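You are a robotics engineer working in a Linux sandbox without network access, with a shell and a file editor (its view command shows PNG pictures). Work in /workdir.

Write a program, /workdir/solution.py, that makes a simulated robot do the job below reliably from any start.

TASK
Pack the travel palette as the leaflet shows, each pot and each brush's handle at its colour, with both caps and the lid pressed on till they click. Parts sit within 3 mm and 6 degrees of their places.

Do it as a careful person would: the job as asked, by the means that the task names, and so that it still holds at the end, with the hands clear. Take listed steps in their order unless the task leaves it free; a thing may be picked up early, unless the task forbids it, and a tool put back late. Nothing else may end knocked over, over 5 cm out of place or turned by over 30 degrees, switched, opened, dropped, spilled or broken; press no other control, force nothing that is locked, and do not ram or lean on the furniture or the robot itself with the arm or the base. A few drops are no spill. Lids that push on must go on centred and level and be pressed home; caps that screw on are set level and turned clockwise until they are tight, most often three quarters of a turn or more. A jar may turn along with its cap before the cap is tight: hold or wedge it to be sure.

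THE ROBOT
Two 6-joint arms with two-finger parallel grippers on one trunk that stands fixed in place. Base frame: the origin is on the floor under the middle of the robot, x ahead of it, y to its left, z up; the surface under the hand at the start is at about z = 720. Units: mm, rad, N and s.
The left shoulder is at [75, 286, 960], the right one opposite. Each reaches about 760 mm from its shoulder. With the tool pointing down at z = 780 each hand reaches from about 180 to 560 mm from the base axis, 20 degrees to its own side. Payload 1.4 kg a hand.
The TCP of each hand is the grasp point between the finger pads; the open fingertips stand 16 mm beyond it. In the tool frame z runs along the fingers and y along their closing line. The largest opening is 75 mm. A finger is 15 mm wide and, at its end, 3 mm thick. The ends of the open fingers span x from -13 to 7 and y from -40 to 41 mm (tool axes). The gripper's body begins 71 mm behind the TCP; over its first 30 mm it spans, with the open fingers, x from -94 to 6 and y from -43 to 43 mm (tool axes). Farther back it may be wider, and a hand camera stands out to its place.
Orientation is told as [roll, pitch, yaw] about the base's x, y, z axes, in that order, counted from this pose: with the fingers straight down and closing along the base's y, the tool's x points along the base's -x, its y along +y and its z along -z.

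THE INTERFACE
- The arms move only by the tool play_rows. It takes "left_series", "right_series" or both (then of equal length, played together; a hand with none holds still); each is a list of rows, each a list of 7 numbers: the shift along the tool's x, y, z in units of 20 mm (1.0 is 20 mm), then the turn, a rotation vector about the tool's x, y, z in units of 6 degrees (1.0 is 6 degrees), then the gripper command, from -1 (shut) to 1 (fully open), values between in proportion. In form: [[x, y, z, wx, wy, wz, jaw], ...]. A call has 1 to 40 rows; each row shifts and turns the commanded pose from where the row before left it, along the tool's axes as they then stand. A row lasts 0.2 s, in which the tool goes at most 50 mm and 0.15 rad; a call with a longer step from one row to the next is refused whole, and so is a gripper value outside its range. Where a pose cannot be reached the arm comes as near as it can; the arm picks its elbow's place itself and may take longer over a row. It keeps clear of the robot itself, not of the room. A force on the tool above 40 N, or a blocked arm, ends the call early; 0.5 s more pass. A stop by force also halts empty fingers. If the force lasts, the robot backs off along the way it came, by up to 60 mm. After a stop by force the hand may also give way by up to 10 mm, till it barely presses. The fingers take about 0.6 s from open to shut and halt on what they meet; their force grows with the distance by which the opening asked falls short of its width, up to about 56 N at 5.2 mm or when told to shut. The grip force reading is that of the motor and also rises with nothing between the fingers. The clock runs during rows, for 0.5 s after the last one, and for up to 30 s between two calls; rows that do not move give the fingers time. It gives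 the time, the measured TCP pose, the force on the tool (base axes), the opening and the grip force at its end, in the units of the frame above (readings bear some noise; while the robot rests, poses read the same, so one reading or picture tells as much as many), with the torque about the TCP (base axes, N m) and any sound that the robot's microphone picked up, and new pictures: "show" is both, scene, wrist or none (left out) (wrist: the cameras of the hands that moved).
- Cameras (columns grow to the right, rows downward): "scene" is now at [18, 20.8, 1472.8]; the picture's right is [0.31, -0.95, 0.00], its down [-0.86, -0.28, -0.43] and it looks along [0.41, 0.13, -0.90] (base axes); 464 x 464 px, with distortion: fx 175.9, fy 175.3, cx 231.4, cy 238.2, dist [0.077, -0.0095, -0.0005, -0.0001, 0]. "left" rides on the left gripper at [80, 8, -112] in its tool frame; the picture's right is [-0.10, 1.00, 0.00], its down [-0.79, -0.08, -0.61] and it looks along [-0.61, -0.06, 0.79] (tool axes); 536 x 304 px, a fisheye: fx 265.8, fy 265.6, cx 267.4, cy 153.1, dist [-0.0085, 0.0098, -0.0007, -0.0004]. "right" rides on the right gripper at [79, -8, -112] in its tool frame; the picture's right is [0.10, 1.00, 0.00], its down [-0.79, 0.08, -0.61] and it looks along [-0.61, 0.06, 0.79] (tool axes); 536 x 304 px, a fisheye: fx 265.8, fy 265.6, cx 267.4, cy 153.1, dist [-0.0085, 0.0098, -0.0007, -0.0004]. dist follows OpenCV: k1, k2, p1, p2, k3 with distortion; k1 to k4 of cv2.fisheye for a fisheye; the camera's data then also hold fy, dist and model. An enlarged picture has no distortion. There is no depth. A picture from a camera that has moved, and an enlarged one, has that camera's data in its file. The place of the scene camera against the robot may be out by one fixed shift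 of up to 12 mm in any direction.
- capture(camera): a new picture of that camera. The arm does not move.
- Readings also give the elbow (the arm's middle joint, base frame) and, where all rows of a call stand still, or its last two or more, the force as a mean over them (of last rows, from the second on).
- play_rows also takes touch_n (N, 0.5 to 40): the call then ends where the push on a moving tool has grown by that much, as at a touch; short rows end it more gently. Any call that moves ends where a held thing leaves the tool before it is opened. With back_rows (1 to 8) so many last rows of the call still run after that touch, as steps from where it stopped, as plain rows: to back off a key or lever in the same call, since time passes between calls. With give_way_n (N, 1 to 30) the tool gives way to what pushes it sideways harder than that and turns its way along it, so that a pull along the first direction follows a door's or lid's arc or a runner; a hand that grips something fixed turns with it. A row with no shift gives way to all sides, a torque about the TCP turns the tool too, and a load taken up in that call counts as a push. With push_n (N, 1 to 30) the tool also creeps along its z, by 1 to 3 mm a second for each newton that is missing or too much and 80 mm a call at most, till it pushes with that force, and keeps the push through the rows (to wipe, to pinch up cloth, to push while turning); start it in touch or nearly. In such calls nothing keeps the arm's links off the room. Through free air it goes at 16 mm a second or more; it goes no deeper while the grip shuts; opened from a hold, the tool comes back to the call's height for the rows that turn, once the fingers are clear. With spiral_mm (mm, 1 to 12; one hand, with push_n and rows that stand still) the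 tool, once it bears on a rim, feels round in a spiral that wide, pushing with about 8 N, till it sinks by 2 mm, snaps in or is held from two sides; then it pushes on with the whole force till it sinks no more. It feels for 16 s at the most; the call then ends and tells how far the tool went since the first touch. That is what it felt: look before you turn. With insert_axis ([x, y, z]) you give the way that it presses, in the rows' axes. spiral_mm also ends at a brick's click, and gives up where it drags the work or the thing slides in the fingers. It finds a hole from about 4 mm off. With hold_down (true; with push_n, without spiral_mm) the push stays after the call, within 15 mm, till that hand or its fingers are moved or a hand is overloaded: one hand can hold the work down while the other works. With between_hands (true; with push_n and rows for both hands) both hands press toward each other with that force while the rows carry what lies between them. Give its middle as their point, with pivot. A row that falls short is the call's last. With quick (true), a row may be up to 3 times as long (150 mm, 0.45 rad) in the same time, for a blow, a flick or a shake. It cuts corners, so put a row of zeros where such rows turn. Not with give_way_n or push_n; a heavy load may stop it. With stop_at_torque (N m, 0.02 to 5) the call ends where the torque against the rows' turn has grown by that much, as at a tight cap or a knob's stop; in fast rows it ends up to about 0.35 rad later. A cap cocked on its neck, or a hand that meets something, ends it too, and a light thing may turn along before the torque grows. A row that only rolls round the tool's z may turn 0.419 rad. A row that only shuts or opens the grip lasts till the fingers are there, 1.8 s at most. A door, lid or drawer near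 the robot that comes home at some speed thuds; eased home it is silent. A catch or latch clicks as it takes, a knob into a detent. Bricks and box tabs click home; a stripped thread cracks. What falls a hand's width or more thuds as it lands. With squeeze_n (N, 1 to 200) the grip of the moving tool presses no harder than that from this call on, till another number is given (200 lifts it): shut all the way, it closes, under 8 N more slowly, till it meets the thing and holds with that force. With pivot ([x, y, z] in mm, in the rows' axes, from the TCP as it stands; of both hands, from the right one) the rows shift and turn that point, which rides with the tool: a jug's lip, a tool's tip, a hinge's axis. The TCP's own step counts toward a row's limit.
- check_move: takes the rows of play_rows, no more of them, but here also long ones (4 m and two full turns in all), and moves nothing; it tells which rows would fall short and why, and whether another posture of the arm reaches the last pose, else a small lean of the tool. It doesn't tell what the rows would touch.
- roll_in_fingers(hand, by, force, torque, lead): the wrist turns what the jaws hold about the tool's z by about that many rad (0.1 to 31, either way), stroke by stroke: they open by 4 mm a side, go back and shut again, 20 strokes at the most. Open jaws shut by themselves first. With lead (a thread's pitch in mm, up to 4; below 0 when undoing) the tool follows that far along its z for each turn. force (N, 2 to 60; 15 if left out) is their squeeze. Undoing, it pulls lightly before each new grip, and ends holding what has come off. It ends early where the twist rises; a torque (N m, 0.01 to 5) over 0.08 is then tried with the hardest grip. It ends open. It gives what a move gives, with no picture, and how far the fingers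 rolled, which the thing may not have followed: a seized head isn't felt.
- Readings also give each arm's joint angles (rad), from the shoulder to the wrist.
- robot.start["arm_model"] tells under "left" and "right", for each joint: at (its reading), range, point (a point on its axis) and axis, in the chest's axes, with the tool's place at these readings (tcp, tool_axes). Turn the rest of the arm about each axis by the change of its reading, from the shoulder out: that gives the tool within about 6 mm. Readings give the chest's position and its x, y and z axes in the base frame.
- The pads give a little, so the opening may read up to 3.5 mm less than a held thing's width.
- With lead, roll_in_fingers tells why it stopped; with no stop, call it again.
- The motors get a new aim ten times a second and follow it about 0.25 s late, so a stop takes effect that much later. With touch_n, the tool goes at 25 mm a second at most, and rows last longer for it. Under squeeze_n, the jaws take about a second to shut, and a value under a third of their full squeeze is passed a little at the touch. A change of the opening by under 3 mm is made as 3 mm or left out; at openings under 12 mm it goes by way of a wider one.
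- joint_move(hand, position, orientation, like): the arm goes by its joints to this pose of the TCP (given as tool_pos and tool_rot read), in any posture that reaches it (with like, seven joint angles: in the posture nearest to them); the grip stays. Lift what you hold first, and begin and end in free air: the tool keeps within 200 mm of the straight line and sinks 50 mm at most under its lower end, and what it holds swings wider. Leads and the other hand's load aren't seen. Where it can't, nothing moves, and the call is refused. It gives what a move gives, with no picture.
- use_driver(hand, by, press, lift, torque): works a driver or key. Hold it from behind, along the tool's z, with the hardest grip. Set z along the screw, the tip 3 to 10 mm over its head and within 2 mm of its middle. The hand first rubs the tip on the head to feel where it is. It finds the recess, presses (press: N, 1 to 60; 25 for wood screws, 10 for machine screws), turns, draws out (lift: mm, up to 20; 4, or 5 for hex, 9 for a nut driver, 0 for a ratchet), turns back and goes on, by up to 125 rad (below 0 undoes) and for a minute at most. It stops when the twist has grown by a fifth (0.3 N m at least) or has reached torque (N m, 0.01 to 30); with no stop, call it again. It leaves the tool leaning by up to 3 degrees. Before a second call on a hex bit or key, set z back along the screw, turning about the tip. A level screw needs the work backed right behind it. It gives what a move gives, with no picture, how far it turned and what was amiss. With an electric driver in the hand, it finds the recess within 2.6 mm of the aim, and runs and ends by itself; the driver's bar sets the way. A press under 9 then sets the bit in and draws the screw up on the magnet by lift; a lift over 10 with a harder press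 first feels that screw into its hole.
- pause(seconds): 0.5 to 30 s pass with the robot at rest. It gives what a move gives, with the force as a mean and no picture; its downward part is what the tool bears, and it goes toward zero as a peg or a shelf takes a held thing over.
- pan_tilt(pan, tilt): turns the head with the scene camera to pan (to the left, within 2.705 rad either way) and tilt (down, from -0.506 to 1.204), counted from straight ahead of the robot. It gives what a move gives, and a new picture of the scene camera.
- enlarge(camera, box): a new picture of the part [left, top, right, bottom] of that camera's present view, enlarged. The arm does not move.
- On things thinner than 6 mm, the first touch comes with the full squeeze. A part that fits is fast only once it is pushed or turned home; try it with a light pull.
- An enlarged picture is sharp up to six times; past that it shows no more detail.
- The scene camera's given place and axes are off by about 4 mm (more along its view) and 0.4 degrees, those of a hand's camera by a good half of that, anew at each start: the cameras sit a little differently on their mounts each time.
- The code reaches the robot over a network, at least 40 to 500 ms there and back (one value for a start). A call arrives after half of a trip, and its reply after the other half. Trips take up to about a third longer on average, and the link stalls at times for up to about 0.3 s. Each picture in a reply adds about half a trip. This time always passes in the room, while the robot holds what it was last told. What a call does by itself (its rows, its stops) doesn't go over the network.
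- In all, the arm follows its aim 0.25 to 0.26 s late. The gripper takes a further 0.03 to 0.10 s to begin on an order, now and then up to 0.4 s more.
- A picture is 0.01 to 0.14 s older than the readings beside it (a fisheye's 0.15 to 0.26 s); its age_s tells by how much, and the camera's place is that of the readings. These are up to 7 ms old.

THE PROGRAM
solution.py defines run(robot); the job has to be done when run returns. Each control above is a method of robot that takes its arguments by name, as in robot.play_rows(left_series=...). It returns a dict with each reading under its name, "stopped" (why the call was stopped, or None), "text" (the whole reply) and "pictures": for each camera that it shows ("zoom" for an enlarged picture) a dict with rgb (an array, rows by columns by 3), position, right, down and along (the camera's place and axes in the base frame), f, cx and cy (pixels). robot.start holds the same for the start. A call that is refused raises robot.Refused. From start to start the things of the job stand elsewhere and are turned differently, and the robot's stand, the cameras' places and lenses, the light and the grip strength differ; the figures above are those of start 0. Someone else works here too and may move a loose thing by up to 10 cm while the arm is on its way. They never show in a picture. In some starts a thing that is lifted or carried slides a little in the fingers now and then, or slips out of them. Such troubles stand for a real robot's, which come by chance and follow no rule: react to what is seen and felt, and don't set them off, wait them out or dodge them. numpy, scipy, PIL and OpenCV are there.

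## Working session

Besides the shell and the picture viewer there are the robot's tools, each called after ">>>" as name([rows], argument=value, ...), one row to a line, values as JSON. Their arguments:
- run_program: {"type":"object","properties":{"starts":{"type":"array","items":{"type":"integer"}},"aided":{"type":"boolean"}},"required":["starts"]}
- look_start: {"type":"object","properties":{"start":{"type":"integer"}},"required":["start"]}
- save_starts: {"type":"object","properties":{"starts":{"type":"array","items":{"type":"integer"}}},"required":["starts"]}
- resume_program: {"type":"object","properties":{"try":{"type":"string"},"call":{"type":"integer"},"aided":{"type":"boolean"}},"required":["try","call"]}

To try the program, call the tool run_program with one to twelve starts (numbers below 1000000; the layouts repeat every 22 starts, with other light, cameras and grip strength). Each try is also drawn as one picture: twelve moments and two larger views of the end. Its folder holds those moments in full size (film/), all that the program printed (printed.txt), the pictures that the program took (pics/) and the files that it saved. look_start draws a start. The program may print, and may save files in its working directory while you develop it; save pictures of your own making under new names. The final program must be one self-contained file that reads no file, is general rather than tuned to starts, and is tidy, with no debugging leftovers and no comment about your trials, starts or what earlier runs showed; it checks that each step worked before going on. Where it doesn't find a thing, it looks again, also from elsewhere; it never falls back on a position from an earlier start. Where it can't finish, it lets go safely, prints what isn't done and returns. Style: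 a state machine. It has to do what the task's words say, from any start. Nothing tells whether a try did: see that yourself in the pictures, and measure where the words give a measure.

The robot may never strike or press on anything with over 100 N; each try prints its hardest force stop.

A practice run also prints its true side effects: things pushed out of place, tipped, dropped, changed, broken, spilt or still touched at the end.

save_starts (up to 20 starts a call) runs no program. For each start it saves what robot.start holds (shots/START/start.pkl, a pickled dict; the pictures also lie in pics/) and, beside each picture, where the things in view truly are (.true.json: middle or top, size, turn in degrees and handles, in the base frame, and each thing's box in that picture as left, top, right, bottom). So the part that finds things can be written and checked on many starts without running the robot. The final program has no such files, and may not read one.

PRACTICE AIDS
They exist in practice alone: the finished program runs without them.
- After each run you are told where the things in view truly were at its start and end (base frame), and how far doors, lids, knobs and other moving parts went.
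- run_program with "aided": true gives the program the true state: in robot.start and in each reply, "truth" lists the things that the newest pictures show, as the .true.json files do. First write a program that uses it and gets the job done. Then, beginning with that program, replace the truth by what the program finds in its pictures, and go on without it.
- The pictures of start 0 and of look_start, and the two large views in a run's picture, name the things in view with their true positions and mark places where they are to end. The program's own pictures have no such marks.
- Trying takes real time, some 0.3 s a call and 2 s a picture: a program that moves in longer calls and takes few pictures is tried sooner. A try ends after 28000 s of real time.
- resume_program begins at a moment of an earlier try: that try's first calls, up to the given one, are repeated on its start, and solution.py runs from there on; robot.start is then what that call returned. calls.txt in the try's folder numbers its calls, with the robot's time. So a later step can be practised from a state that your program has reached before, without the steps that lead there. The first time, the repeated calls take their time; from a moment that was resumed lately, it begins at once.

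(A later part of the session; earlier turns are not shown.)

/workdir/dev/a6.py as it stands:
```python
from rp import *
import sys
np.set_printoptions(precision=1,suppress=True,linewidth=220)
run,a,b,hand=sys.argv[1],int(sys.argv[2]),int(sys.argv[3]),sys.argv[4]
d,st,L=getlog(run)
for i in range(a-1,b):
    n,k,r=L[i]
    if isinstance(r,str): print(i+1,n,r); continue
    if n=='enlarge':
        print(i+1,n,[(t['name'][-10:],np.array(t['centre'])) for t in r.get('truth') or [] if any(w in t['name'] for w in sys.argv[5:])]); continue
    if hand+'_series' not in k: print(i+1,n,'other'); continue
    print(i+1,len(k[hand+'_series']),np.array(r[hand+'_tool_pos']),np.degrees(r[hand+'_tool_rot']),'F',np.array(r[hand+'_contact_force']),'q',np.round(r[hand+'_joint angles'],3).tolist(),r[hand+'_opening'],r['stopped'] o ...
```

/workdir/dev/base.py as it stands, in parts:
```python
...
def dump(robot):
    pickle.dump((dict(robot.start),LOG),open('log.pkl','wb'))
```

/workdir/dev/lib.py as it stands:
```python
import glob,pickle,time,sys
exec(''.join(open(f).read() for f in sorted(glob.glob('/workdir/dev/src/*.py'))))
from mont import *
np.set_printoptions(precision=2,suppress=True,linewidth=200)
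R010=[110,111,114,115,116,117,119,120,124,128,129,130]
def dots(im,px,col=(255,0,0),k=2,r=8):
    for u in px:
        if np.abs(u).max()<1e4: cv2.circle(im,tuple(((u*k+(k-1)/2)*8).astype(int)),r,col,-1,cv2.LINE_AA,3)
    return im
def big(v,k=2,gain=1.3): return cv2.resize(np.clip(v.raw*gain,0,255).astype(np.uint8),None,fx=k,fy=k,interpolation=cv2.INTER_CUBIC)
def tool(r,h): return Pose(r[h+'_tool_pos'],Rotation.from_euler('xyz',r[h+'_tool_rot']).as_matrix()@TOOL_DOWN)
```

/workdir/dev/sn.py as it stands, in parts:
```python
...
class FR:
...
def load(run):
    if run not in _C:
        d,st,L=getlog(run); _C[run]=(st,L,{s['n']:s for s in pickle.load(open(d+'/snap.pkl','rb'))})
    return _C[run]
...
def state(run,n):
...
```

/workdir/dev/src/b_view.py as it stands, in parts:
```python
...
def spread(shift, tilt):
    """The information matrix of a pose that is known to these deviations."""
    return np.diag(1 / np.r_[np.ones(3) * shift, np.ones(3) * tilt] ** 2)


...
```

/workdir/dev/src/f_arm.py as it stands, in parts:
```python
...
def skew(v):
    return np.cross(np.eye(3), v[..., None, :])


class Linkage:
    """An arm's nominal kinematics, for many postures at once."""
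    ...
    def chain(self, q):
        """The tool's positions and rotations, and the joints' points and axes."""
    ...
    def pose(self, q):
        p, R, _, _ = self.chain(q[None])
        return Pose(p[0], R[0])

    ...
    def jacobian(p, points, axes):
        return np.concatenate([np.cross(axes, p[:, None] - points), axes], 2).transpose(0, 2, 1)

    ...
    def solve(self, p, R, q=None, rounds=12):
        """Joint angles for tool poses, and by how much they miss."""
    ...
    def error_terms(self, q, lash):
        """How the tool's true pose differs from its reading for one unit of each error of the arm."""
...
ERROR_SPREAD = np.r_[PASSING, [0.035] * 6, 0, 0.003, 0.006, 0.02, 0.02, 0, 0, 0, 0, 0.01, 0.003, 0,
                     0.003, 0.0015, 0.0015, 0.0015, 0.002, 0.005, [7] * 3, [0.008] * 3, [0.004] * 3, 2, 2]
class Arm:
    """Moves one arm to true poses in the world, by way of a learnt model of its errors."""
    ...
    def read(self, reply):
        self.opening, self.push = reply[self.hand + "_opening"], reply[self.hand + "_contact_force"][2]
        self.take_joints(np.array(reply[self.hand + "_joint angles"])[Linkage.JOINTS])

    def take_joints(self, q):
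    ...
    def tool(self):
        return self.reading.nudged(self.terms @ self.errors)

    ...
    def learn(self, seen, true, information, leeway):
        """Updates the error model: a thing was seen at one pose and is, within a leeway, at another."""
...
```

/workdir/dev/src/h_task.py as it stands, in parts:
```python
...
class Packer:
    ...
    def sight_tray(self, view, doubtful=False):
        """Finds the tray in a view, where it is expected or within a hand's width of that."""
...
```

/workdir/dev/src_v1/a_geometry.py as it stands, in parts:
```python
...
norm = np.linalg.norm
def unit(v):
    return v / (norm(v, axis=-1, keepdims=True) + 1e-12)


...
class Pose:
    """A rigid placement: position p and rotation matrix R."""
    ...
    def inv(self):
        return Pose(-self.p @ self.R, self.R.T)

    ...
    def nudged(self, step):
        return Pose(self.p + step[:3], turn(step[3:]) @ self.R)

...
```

```bash
cd /workdir; python - <<'E'
import re,numpy as np
rows=[]
for s in (1,4,5,11,13,20):
    L=open('runs/016_start%d/debug.txt'%s).read().splitlines(); held=False
    for i,l in enumerate(L):
        if 'PLAN' in l: name=l.split('PLAN')[1].strip(); held=False; k=0
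        if 'grasp open' in l: held=True
        if 'lower from' in l and held and name.endswith('final'):
            a,b=[np.array(x.split(),float) for x in re.findall(r'\[(.*?)\]',l)]; gap=float(l.split('gap')[1].split()[0]); k+=1
            kind='cap' if 'cap' in name else 'pot' if 'pot' in name else 'lid' if 'lid' in name else 'brush'
            if k==1: rows.append((kind,s,l.split()[0],np.linalg.norm(a),np.linalg.norm(b[:2]),np.linalg.norm(b[:2]-a),gap,float(l.split('F')[1])))
for kind in ('pot','cap','brush','lid'):
    r=[x for x in rows if x[0]==kind]; A=np.array([x[3:] for x in r]); print(kind,len(r),'from',A[:,0].mean().round(2),'to',A[:,1].mean().round(2),'drift',A[:,2].mean().round(2),np.percentile(A[:,2],90).round(1))
    print('  ',' '.join('%.1f>%.1f:%.0f'%(x[3],x[4],x[6]) for x in r))
E
cd dev; cat > e24.py <<'E'
from sn import *
out=[]
for run in sys.argv[1:]:
    st,L,S=load(run)
    for n,s in S.items():
        P,arm,v,s=state(run,n)
        if any(p.kind=='lid' and p.clicked for p in P.parts): break
        f=P.sight_tray(v,not arm.calibrated)
        if f is None: continue
        out.append(dict(run=run,n=n,hand=arm.hand,q=arm.q,lash=arm.lash,seen=(lambda x:(x.p,x.R))(arm.tool.inv@f.pose),tray=s['tray'],info=f.information,R=arm.tool.R,support=f.support,matched=f.matched,where=s['where'],cal=arm.calibrated))
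pickle.dump(out,open('/workdir/dev/anch_%s.pkl'%sys.argv[1],'wb'))
E
export OMP_NUM_THREADS=1; time (python e24.py 016_start13 016_start1 016_start5 & python e24.py 016_start20 016_start4 016_start11; wait)
```

```text
pot 49 from 0.71 to 1.07 drift 0.94 1.7
   0.8>0.6:3 0.9>0.9:2 0.7>0.7:0 0.4>0.3:1 0.8>0.8:1 0.4>0.7:2 0.9>0.5:4 0.8>2.0:15 0.6>1.9:2 0.9>0.3:1 0.6>0.5:2 0.5>1.4:12 0.7>0.7:1 0.6>1.7:2 0.8>1.2:3 0.4>0.4:2 0.3>1.3:2 0.3>1.1:2 0.6>2.9:11 0.2>0.7:2 0.5>1.8:2 0.5>1.3:3 0.4>0.4:2 0.6>1.1:2 0.9>1.0:2 0.8>0.9:2 0.6>1.1:2 0.9>0.6:1 0.2>0.6:2 0.4>0.9:2 0.4>0.2:3 0.6>0.6:2 0.3>0.5:2 0.8>0.9:2 5.2>4.0:9 0.5>1.8:10 1.0>1.9:0 0.7>0.5:2 0.9>1.5:12 0.5>1.4:2 0.9>1.5:12 0.9>0.7:1 0.2>1.0:2 0.9>0.5:2 0.7>1.0:2 0.4>1.0:2 0.3>0.7:2 0.4>1.2:1 0.6>0.8:2
cap 13 from 0.91 to 1.18 drift 1.08 1.6
   0.6>1.0:4 0.7>1.3:2 0.7>0.4:3 0.9>2.4:3 1.0>1.5:2 0.9>1.6:3 0.6>0.8:3 0.7>0.5:2 3.2>0.7:8 0.6>0.0:0 0.5>0.9:2 0.8>2.3:9 0.5>1.8:8
brush 12 from 0.61 to 1.11 drift 0.97 1.6
   0.9>0.8:0 0.6>1.5:0 0.1>1.6:1 0.8>0.9:3 0.6>1.5:3 0.1>1.2:1 1.0>0.5:1 0.3>1.4:2 0.4>0.8:1 0.9>1.0:1 1.0>1.7:-0 0.4>0.5:0
lid 3 from 2.47 to 2.61 drift 0.73 0.7
   0.1>0.7:4 2.9>2.5:6 4.4>4.6:8
real	0m30.464s
user	0m51.796s
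sys	0m2.102s
```

```bash
cd /workdir/dev; cat > e25.py <<'E'
from sn import *
import itertools
A=[a for f in glob.glob('anch_016*.pkl') for a in pickle.load(open(f,'rb'))]
G={}
for a in A: G.setdefault((a['run'],a['hand']),[]).append(a)
ST={r:load(r)[0] for r,_ in G}
def run(key,verbose=False,leeway=(.2,.001),infl=1.0,thr=4):
    arm=Arm(FR(ST[key[0]]),key[1]); res=[]
    for a in sorted(G[key],key=lambda a:a['n']):
        dq=norm(a['q']-arm.q); arm.take_joints(a['q']); arm.lash=a['lash']; arm.terms=arm.links.error_terms(arm.q[None],arm.lash)[0]
        seen=arm.tool@Pose(*a['seen']); true=Pose(*a['tray']); T=np.kron(np.eye(2),arm.tool.R@a['R'].T); info=T@a['info']@T.T/infl
        before=arm.tool; sd=np.sqrt(np.diag(arm.terms@arm.doubt@arm.terms.T))
        arm.learn(seen,true,info,np.r_[[leeway[0]]*3,[leeway[1]]*3]); d=arm.tool-before; sd2=np.sqrt(np.diag(arm.terms@arm.doubt@arm.terms.T))
        if a['cal']: res.append((dq,*d,*sd))
        if verbose and a['cal'] and norm(d[:3])>thr or verbose==2: print(key[0][4:],key[1][0],a['n'],a['where'][-2],'dq%.2f'%dq,'d',np.r_[d[:3],np.degrees(d[3:])].round(1),'sd',sd[:3].round(1),'>',sd2[:3].round(1),'s%.2f m%d'%(a['support'],a['matched']))
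    return np.array(res).reshape(-1,13)
if __name__=='__main__':
    R=np.vstack([run(k,True) for k in sorted(G)])
    for lo,hi in ((0,.1),(.1,.5),(.5,9)):
        r=R[(R[:,0]>=lo)&(R[:,0]<hi)]; print(lo,len(r),'rms',np.sqrt((r[:,1:4]**2).mean(0)),'sd',r[:,7:10].mean(0),'p90',np.percentile(norm(r[:,1:4],axis=1),90))
E
OMP_NUM_THREADS=1 python e25.py | cut -c1-150
```

```text
start13 l 125 carry dq1.39 d [-14.9   3.1  -3.5  -0.1   1.4   0.4] sd [2.5 2.  2.2] > [0.2 0.3 0.3] s0.81 m235
start13 l 127 carry dq0.10 d [-4.4  0.  -1.9  0.2  0.5  0.2] sd [1.2 1.  1.1] > [0.2 0.3 0.3] s0.85 m196
start13 l 132 insert dq0.41 d [-5.2  2.6 -3.   0.2  1.   0.7] sd [1.5 1.4 1.5] > [0.2 0.2 0.3] s0.85 m137
start13 l 263 approach dq1.59 d [ 7.   4.4  1.3 -0.  -0.5 -0.3] sd [1.5 1.4 1.1] > [0.2 0.3 0.3] s0.84 m189
start13 l 456 carry dq1.95 d [11.2  1.8  4.7 -0.1 -1.9 -0. ] sd [1.3 1.4 1.2] > [0.3 0.3 0.4] s0.83 m187
start13 r 248 carry dq0.31 d [ 4.5  4.4 -0.3  0.7 -0.5  0.3] sd [1.3 1.5 1.2] > [0.3 0.3 0.3] s0.85 m179
start13 r 491 carry dq0.72 d [ 3.2  3.2 -0.4  0.3 -0.6 -0.1] sd [1.3 1.3 1.2] > [0.2 0.2 0.2] s0.88 m387
start4 l 65 carry dq2.01 d [-6.1  1.1 -5.2  0.2  1.1  0.1] sd [2.  2.2 2.3] > [0.2 0.2 0.2] s0.83 m291
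start5 l 232 approach dq2.37 d [ 3.6  3.8 -2.1  0.6 -0.1  0.2] sd [2.  2.1 1.6] > [0.3 0.3 0.4] s0.95 m153
0 256 rms [0.62 0.55 0.42] sd [0.75 0.62 0.69] p90 1.6747424358333527
0.1 90 rms [1.14 0.96 0.71] sd [1.26 1.02 1.06] p90 2.3352968684750923
0.5 74 rms [2.72 1.34 1.24] sd [1.72 1.44 1.4 ] p90 3.510793191198097
```

```bash
cd /workdir/dev; cat > e26.py <<'E'
from e25 import *
key=('016_start13','left'); arm=Arm(FR(ST[key[0]]),'left'); last=None
for a in sorted(G[key],key=lambda a:a['n']):
    true=Pose(*a['tray'])@Pose(*a['seen']).inv; rd=arm.links.pose(a['q']); d=true-rd
    if last is None or norm(a['q']-last)>0.08: print(a['n'],a['where'][-2][:5],a['q'].round(2),a['lash'].round(0).astype(int),'pos',rd.p.round(0),'err',np.r_[d[:3],np.degrees(d[3:])].round(1),'m',a['matched'],a['tray'][0][:2].round(0))
    last=a['q']
E
OMP_NUM_THREADS=1 python e26.py | cut -c1-190 | head -44
```

```text
107 run [0.56 0.58 1.52 1.03 1.57 0.02] [ 1  1 -1 -1  0  1] pos [367. 105. 867.] err [ 3.9 -2.8  0.5  2.9  4.2 -0.3] m 665 [414.  67.]
109 run [0.64 0.7  1.42 0.93 1.57 0.53] [ 1  1 -1 -1  0  1] pos [376.  34. 841.] err [ 2.2  4.  -1.5  3.6  4.  -0.3] m 612 [414.  67.]
111 run [ 0.45  0.5   1.77  0.79  1.57 -0.49] [-1 -1  1 -1  0 -1] pos [387. 162. 837.] err [-0.3 -0.9 -0.2  2.2  4.7 -0.5] m 518 [414.  67.]
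113 run [0.56 0.16 2.37 0.09 1.58 0.02] [ 1 -1  1 -1  1  1] pos [345. 123. 825.] err [  0.9   3.2 -10.7   3.    4.3  -0.4] m 583 [414.  67.]
115 appro [0.73 0.58 1.83 0.78 1.45 0.72] [ 1  1 -1  1 -1  1] pos [272.  45. 804.] err [ 5.9  4.7  1.   3.8  3.4 -0.3] m 225 [414.  67.]
118 grasp [0.74 0.65 1.87 0.66 1.44 0.74] [ 1  1  1 -1 -1  1] pos [269.  41. 772.] err [ 5.8  5.8  0.9  3.9  3.2 -0.2] m 115 [414.  67.]
125 carry [0.28 1.15 0.83 1.24 1.48 0.49] [-1  1 -1  1  1 -1] pos [485. 142. 792.] err [-11.6  -3.    0.6   1.5   5.1  -0. ] m 235 [414.  67.]
127 carry [0.28 1.19 0.74 1.26 1.49 0.49] [ 0  1 -1  1  1 -1] pos [495. 137. 791.] err [-13.5  -1.6  -1.6   1.6   5.3   0.2] m 196 [414.  67.]
132 inser [0.26 1.4  0.43 1.39 1.42 0.45] [-1  1 -1  1  0  0] pos [507. 136. 768.] err [-18.    2.   -2.1   1.5   5.4   0.5] m 137 [414.  67.]
136 inser [0.27 1.37 0.5  1.35 1.43 0.44] [ 0 -1  0  0  0 -1] pos [505. 135. 767.] err [-16.3   2.4  -2.    1.6   5.3   0.5] m 140 [414.  67.]
206 lift_ [0.26 1.36 0.42 1.42 1.41 0.44] [ 0  0 -1  1  0  1] pos [509. 134. 791.] err [-14.6   2.8  -3.1   1.6   5.5   0.1] m 184 [414.  67.]
263 appro [0.81 0.69 1.64 0.84 1.44 0.8 ] [ 1  1 -1 -1 -1  1] pos [274.  -5. 805.] err [11.2 12.3 -0.7  4.3  3.1 -0.4] m 189 [414.  67.]
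448 appro [0.81 0.76 1.55 0.92 1.38 0.79] [-1  1 -1  1 -1 -1] pos [271. -12. 804.] err [11.4 10.4  0.2  4.4  3.  -0.4] m 161 [414.  67.]
456 carry [ 0.43  0.96  1.2   1.    1.81 -1.02] [-1  1  0  0  1 -1] pos [496. 185. 797.] err [ 5.4  2.9 -1.1  2.1  5.5 -0.4] m 187 [414.  67.]
786 carry [0.26 0.63 1.67 0.48 1.58 0.05] [-1 -1  1 -1  1  1] pos [487. 186. 813.] err [-3.  -5.9 -6.6  1.4  5.4 -0.5] m 167 [410.  62.]
```

```bash
cd /workdir/dev; python a6.py 016_start13 446 470 left "cobalt" tray | cut -c1-200 | grep -v other | sed -n '1,30p'; python sn.py 016_start13 263 448 456 460 
```

```text
446 enlarge [('t blue pot', array([272.,   6., 745.])), ('lette tray', array([410.,  75., 742.]))]
447 2 [270.5 -11.7 804.5] [-4.2 11.6 -0.9] F [ 0.1 -1.3 -0.6] q [0.808, 0.754, 0.0, 1.555, 0.922, 1.375, 0.791] 49.0 
448 enlarge [('t blue pot', array([272.,   6., 745.])), ('lette tray', array([410.,  75., 742.]))]
449 2 [266.1 -13.1 797.6] [-4.8 12.2 -0.9] F [-3.2  3.1  1. ] q [0.813, 0.763, 0.0, 1.576, 0.892, 1.36, 0.796] 49.0 
450 4 [267.5 -13.2 775.1] [-4.5 12.3 -0.7] F [ 0.2 -0.3  0.6] q [0.812, 0.815, 0.0, 1.583, 0.838, 1.363, 0.798] 49.0 
451 enlarge [('t blue pot', array([272.,   6., 745.])), ('lette tray', array([410.,  75., 742.]))]
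452 3 [264.9 -12.6 765.1] [-4.4 12.3 -0.7] F [ 1.  -0.3  0.6] q [0.815, 0.831, 0.0, 1.6, 0.805, 1.363, 0.801] 49.0 
453 2 [264.4 -12.1 761.5] [-4.4 12.3 -0.6] F [-2.6  0.7  0.8] q [0.815, 0.836, 0.0, 1.607, 0.792, 1.363, 0.801] 49.0 
454 2 [264.7 -12.  760.2] [-4.3 12.2 -0.6] F [ 1.4 -1.   0.7] q [0.815, 0.84, 0.0, 1.607, 0.789, 1.365, 0.803] 33.1 
455 25 [496.1 185.4 797.5] [  6.1  12.7 -82.5] F [-3.   2.3  0.4] q [0.428, 0.963, 0.0, 1.201, 1.004, 1.815, -1.021] 33.1 
456 enlarge [('t blue pot', array([497., 197., 783.])), ('lette tray', array([410.,  75., 742.]))]
457 4 [488.8 184.7 787.2] [  4.4  13.  -83. ] F [-0.3  1.   0.7] q [0.433, 0.979, 0.0, 1.216, 1.0, 1.803, -1.019] 33.1 
458 3 [486.6 184.2 779.3] [  4.   13.  -82.8] F [0.5 0.4 0.2] q [0.435, 0.991, 0.0, 1.225, 0.986, 1.801, -1.012] 33.1 
459 2 [487.6 182.9 778.8] [  4.4  12.8 -82.8] F [ 2.5 -2.2 -0.2] q [0.436, 0.991, 0.0, 1.229, 0.976, 1.801, -1.012] 33.1 
460 enlarge [('t blue pot', array([489., 197., 764.])), ('lette tray', array([410.,  75., 742.]))]
461 2 [483.8 183.7 775.7] [  3.9  12.7 -82.9] F [ 1.6 -0.6 -0.8] q [0.435, 0.988, 0.0, 1.246, 0.969, 1.794, -1.012] 33.1 
462 2 [485.5 183.6 778.1] [  4.6  12.6 -82.8] F [ 2.8 -1.5 -1.1] q [0.436, 0.981, 0.0, 1.25, 0.962, 1.799, -1.012] 33.1 
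463 2 [485.8 184.8 778.4] [  4.8  12.8 -82.7] F [-0.2  0.1 -0.6] q [0.435, 0.979, 0.0, 1.253, 0.958, 1.805, -1.012] 33.1 
464 enlarge [('t blue pot', array([488., 197., 764.])), ('lette tray', array([410.,  75., 742.]))]
465 2 [485.2 184.4 778.5] [  4.6  12.9 -82.8] F [ 1.1 -0.6 -0.2] q [0.436, 0.979, 0.0, 1.253, 0.963, 1.803, -1.012] 33.1 
466 enlarge [('t blue pot', array([487., 198., 764.])), ('lette tray', array([410.,  75., 742.]))]
467 2 [484.6 184.6 775. ] [  4.8  12.8 -82.7] F [ 1.4 -0.7 -0.4] q [0.435, 0.981, 0.0, 1.265, 0.944, 1.803, -1.012] 33.1 
468 2 [485.  185.  773.6] [  4.7  12.8 -82.7] F [-1.2  1.1 -0.4] q [0.435, 0.984, 0.0, 1.265, 0.942, 1.803, -1.012] 33.1 
469 2 [484.3 184.4 768.7] [  4.5  12.9 -82.8] F [-1.4  1.9 -0.2] q [0.436, 0.997, 0.0, 1.262, 0.937, 1.803, -1.011] 33.1 
470 2 [484.9 185.1 765.9] [  4.5  12.9 -82.7] F [-0.8 -0.1 -1. ] q [0.435, 1.002, 0.0, 1.262, 0.93, 1.803, -1.012] 33.1 
```

View /workdir/pics/m.png

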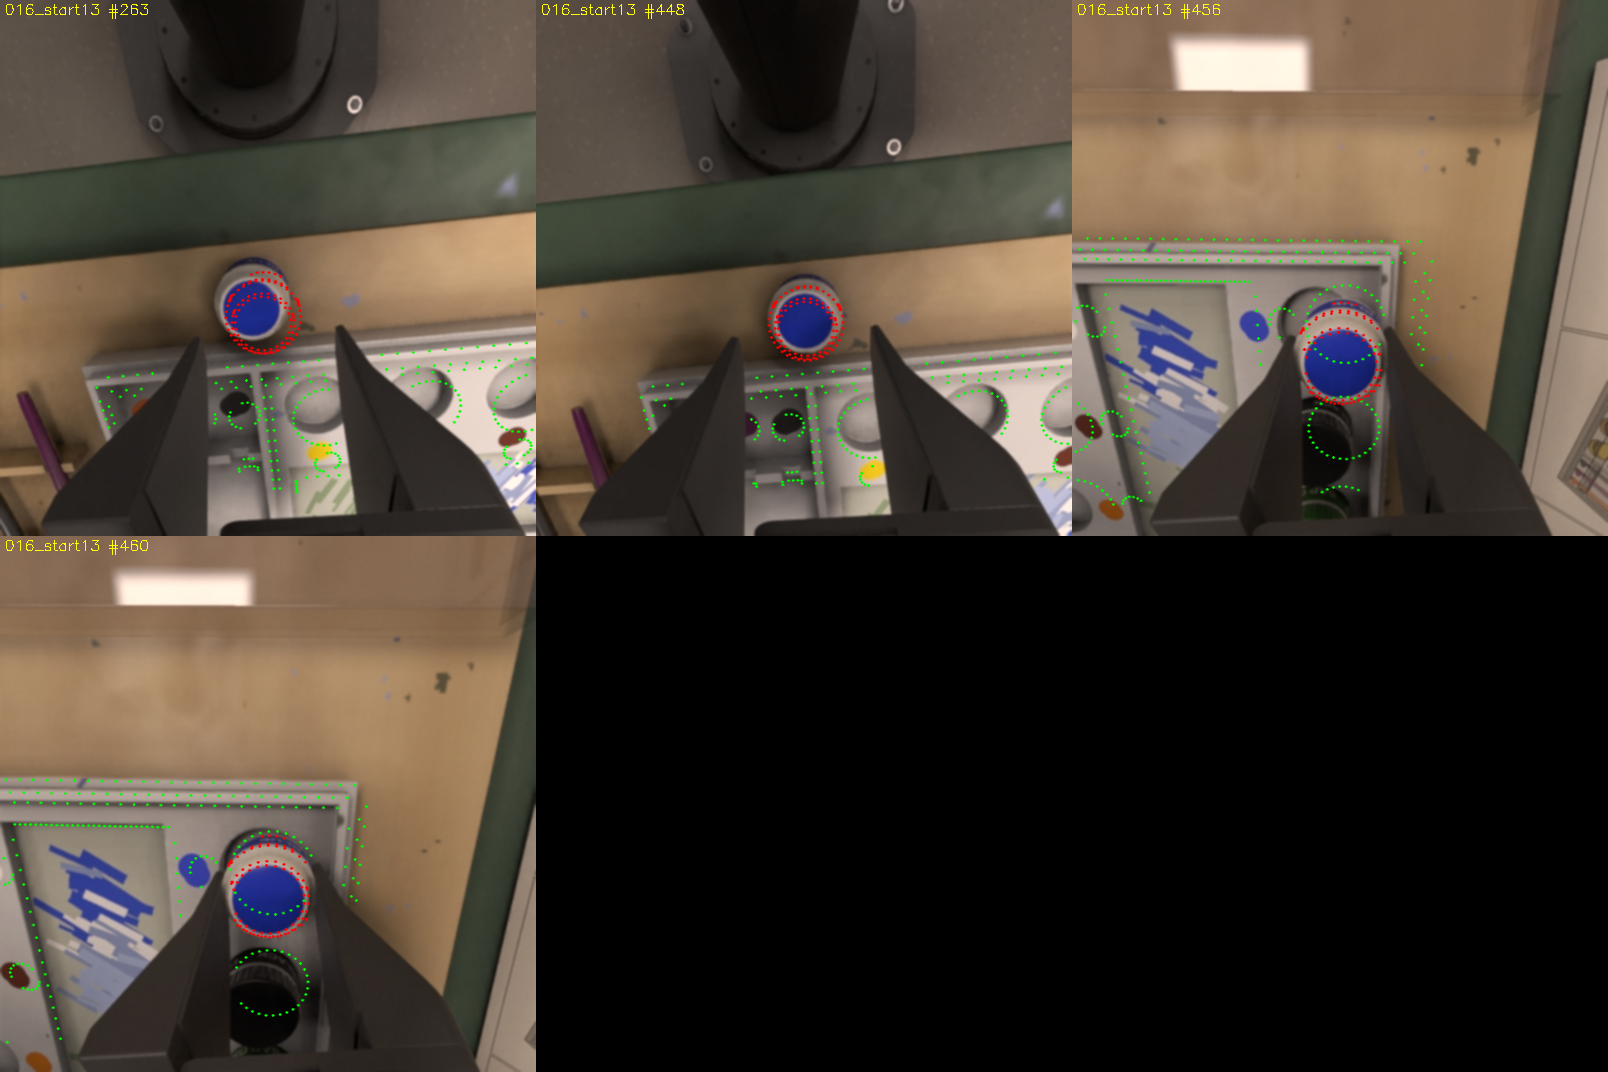

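```bash
cd /workdir/dev; cat > e27.py <<'E'
from e25 import *
# batch marginal likelihood with extra terms
D={}
for key in G:
    S=load(key[0])[2]; t0=None; links=Linkage(ST[key[0]],key[1]); rows=[]
    t0=np.array(next(s['truth']['palette tray']['centre'] for s in S.values() if 'palette tray' in s['truth']))
    for a in sorted(G[key],key=lambda a:a['n']):
        if norm(np.array(S[a['n']]['truth']['palette tray']['centre'])-t0)>1.2: break
        true=Pose(*a['tray'])@Pose(*a['seen']).inv; rd=links.pose(a['q']); d=true-rd
        lever=np.eye(6); lever[:3,3:]=-skew(a['tray'][0]-true.p)
        cov=np.linalg.inv(a['info']+1e-6*np.eye(6))+np.diag(np.r_[[.2]*3,[.001]*3]**2); Li=np.linalg.inv(lever)
        rows.append((a['q'],a['lash'],d,Li@cov@Li.T,a['n']))
    D[key]=(links,rows)
def extra(links,q,name):
    p,R,pts,ax=links.chain(q); J=links.jacobian(p,pts,ax); n=len(q)
    if name=='gear': return J*(q-[.4,.7,1.4,1,1.57,0])[:,None]
    if name.startswith('sin'): k=int(name[3:]); return np.concatenate([J*np.sin(k*q)[:,None],J*np.cos(k*q)[:,None]],2)
    if name=='tcp': T=np.zeros((n,6,3)); T[:,:3]=R; return T
    if name=='twist':
        out=[]
        for j in range(1,6):
            u=unit(np.cross(ax[:,j-1],ax[:,j])) if j not in (2,3) else unit(pts[:,j]-pts[:,j-1]); 
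            for w in (u,np.cross(u,ax[:,j])): out.append(np.c_[np.cross(w,p-pts[:,j]),w])
        return np.stack(out,2)
def nll(terms={},spread=ERROR_SPREAD,each=False,tau=.15):
    tot={}
    for key,(links,rows) in D.items():
        if not rows: continue
        q=np.array([r[0] for r in rows]); n=len(q); T=np.concatenate([links.error_terms(r[0][None],r[1]) for r in rows])
        H=np.concatenate([T[:,:,6:]*spread[6:]]+[extra(links,q,k)*v for k,v in terms.items()],2).reshape(6*n,-1); C=H@H.T
        dq=np.abs(np.diff(q,axis=0)); run=np.vstack([np.zeros(6),np.cumsum((dq+.3*norm(dq,axis=1,keepdims=True)+.002)/tau,0)])
        for j in range(6):
            h=(T[:,:,j]*spread[j]).ravel(); K=np.exp(-np.abs(run[:,j,None]-run[:,j])); C+=np.outer(h,h)*np.kron(K,np.ones((6,6)))
        for i,r in enumerate(rows): C[6*i:6*i+6,6*i:6*i+6]+=r[3]
        y=np.concatenate([r[2] for r in rows]); Lc=np.linalg.cholesky(C); z=np.linalg.solve(Lc,y); tot[key]=(0.5*z@z+np.log(np.diag(Lc)).sum(),z@z/len(z),n)
    return tot if each else sum(v[0] for v in tot.values())
if __name__=='__main__':
    b=nll(each=True); print({k[0][9:]+k[1][0]:(round(v[1],2),v[2]) for k,v in b.items()})
    for name,vals in dict(gear=(.003,.01,.03),sin1=(.003,.01,.03),sin2=(.002,.005),sin4=(.001,.003),tcp=(1,2,5),twist=(.002,.005,.015)).items():
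        for v in vals:
            e=nll({name:v},each=True); print(name,v,round(sum(e[k][0]-b[k][0] for k in b)),[int(e[k][0]-b[k][0]) for k in b])
E
OMP_NUM_THREADS=1 python e27.py
```

```text
{'13r': (np.float64(0.65), 12), '13l': (np.float64(3.38), 8), '1r': (np.float64(0.33), 47), '1l': (np.float64(0.44), 20), '5r': (np.float64(0.43), 51), '5l': (np.float64(0.59), 25), '20l': (np.float64(0.29), 79), '20r': (np.float64(0.39), 4), '4r': (np.float64(0.48), 8), '4l': (np.float64(0.5), 59), '11l': (np.float64(0.81), 54), '11r': (np.float64(0.87), 11)}
gear 0.003 0 [0, 0, 0, 0, 0, 0, 0, 0, 0, 0, -1, 0]
gear 0.01 6 [1, -2, 1, 1, 2, -2, 3, 0, 1, -2, 0, 0]
gear 0.03 41 [5, -2, 5, 4, 7, 0, 9, 2, 4, -1, 2, 3]
sin1 0.003 -2 [0, -1, 0, 0, 0, 0, 0, 0, 0, -1, 0, 0]
sin1 0.01 -4 [1, -12, 1, 1, 3, -1, 5, 0, 1, -7, 0, 0]
sin1 0.03 32 [7, -29, 7, 7, 11, 3, 13, 3, 5, -8, 6, 4]
sin2 0.002 -8 [0, -5, 0, 0, 0, 0, 1, 0, 0, -4, 0, 0]
sin2 0.005 -11 [1, -18, 2, 2, 3, 0, 5, 0, 1, -10, 1, 0]
sin4 0.001 -6 [0, -4, 0, 0, 0, 0, 1, 0, 0, -4, 0, 0]
sin4 0.003 -4 [2, -19, 3, 2, 4, 1, 6, 0, 1, -8, 0, 0]
tcp 1 -28 [0, -4, -1, 0, -6, -1, -1, 0, 0, -2, -10, 0]
tcp 2 -28 [0, -10, -1, 1, -5, -1, 0, 0, 0, -1, -9, 0]
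tcp 5 -14 [2, -16, 0, 3, -3, 0, 2, 0, 2, 0, -7, 0]
twist 0.002 -2 [0, -3, 0, 0, -1, 0, 0, 0, 0, 0, 0, 0]
twist 0.005 2 [0, -10, 1, 1, 0, 1, 1, 0, 1, 1, 3, 0]
twist 0.015 37 [3, -17, 5, 4, 3, 4, 8, 1, 4, 7, 8, 2]
```

```bash
cd /workdir/dev; cat > e28.py <<'E'
from e27 import *
def fit(key,terms={},spread=ERROR_SPREAD,nonlin=True,tau=.15):
    links,rows=D[key]; q=np.array([r[0] for r in rows]); n=len(q); off=np.zeros(6)
    trues=[links.pose(r[0]).nudged(r[2]) for r in rows]
    for it in range(4 if nonlin else 1):
        T=np.concatenate([links.error_terms((r[0]+off)[None],r[1]) for r in rows])
        H=np.concatenate([T[:,:,6:]*spread[6:]]+[extra(links,q+off,k)*v for k,v in terms.items()],2).reshape(6*n,-1); C=H@H.T
        dq=np.abs(np.diff(q,axis=0)); run=np.vstack([np.zeros(6),np.cumsum((dq+.3*norm(dq,axis=1,keepdims=True)+.002)/tau,0)])
        for j in range(6):
            h=(T[:,:,j]*spread[j]).ravel(); K=np.exp(-np.abs(run[:,j,None]-run[:,j])); C+=np.outer(h,h)*np.kron(K,np.ones((6,6)))
        for i,r in enumerate(rows): C[6*i:6*i+6,6*i:6*i+6]+=r[3]
        y=np.concatenate([(t-links.pose(r[0]+off))+Ti[:,:6]@off for t,r,Ti in zip(trues,rows,T)]); w=np.linalg.solve(C,y); x=H.T@w; off=x[:6]*spread[6:12]
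    return 0.5*y@w+0.5*np.linalg.slogdet(C)[1],y@w/len(y),off,x
if __name__=='__main__':
    for key in D:
        a=fit(key,nonlin=False); b=fit(key); c=fit(key,{'tcp':1.5}); print(key[0][9:]+key[1][0],'lin %.0f %.2f  non %.0f %.2f  tcp %.0f'%(a[0],a[1],b[0]-a[0],b[1],c[0]-a[0]),(1000*b[2]).round(0))
    print(fit(('016_start13','left'))[3].round(1))
E
OMP_NUM_THREADS=1 python e28.py; grep -A8 "#454 grasp" ../runs/016_start13/debug.txt | cut -c1-150
```

```text
13r lin -147 0.65  non -0 0.64  tcp 0 [  0. -11.  -5. -36.   9. -19.]
13l lin -18 3.38  non -2 3.28  tcp -9 [-11.  56. -47.  81.  -1. -19.]
1r lin -770 0.33  non -2 0.31  tcp -2 [  2.  -1.  -5. -65.  22. -24.]
1l lin -266 0.44  non 0 0.44  tcp 1 [ -4. -31.   9.  -8. -28. -24.]
5r lin -761 0.43  non 1 0.44  tcp -6 [  9.   6.  -3. -25.  25. -22.]
5l lin -346 0.59  non 0 0.60  tcp -2 [  3. -29.  12. -26.  11. -22.]
20l lin -1288 0.29  non -0 0.30  tcp -1 [  1. -14.  10.  36.   5. -45.]
20r lin -37 0.39  non -0 0.38  tcp -0 [  7. -15.   1.  -7.  -2. -39.]
4r lin -88 0.48  non -0 0.48  tcp 0 [  0.  16.   5.  13.  45. -43.]
4l lin -929 0.50  non -1 0.50  tcp -2 [  3. -14.   5.  65.  10.   7.]
11l lin -748 0.81  non 5 0.86  tcp -8 [ -5. -18.  13.  68.  -5.  61.]
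11r lin -131 0.87  non -1 0.83  tcp -2 [ 14. -44.  -2.  18.  20.   3.]
[-0.3  1.6 -1.3  2.3 -0.  -0.5  0.  -0.   0.7 -0.6  0.3  0.   0.   0.   0.   0.2  0.4  0.  -0.9  0.4  1.2  0.9 -1.8 -0.6  2.  -1.9  1.7  0.2 -1.3  0.1  0.8 -2.3 -0.5 -3.  -0. ]
  #454 grasp open 33.1 [-0.3 -0.  -1.7 -0.1 -0.1  0.3]
  #456 inspect 1 held [ 0.5 -0.1 -1.2 -0.2 -0.1  0.2] to go [-10.1  -0.3 -33.8   0.2   2.    0.3] misfit 11.3
  #460 inspect 1 held [ 0.6 -0.1 -1.2 -0.1  0.1  0.3] to go [ -2.7   0.3 -15.4   0.    0.1   0. ] misfit 2.8
  #464 inspect 1 held [ 0.6 -0.2 -1.3  0.1  0.2  0.3] to go [ -1.7  -0.3 -14.9  -0.    0.2   0. ] misfit 1.8
  #466 inspect 1 held [ 0.6 -0.2 -1.2  0.2  0.3  0.3] to go [ -1.   -0.3 -14.8  -0.1  -0.1   0. ] misfit 1.1
  #474 lower from [-1.  -0.3] to [ 1.1 -1.5 -0.5 -0.7 -0.1] gap 0.4 F 3.3
  #480 track A1 s0.86 c0.76 [ 0.4  0.8 -0. ] z751.6 tilt0
  #480 VERIFY cobalt blue pot ok [ 0.4  0.8 -0.   0.  -0.   0. ]
#481 705s PLAN lemon yellow pot right 0/0>48/0 final
```

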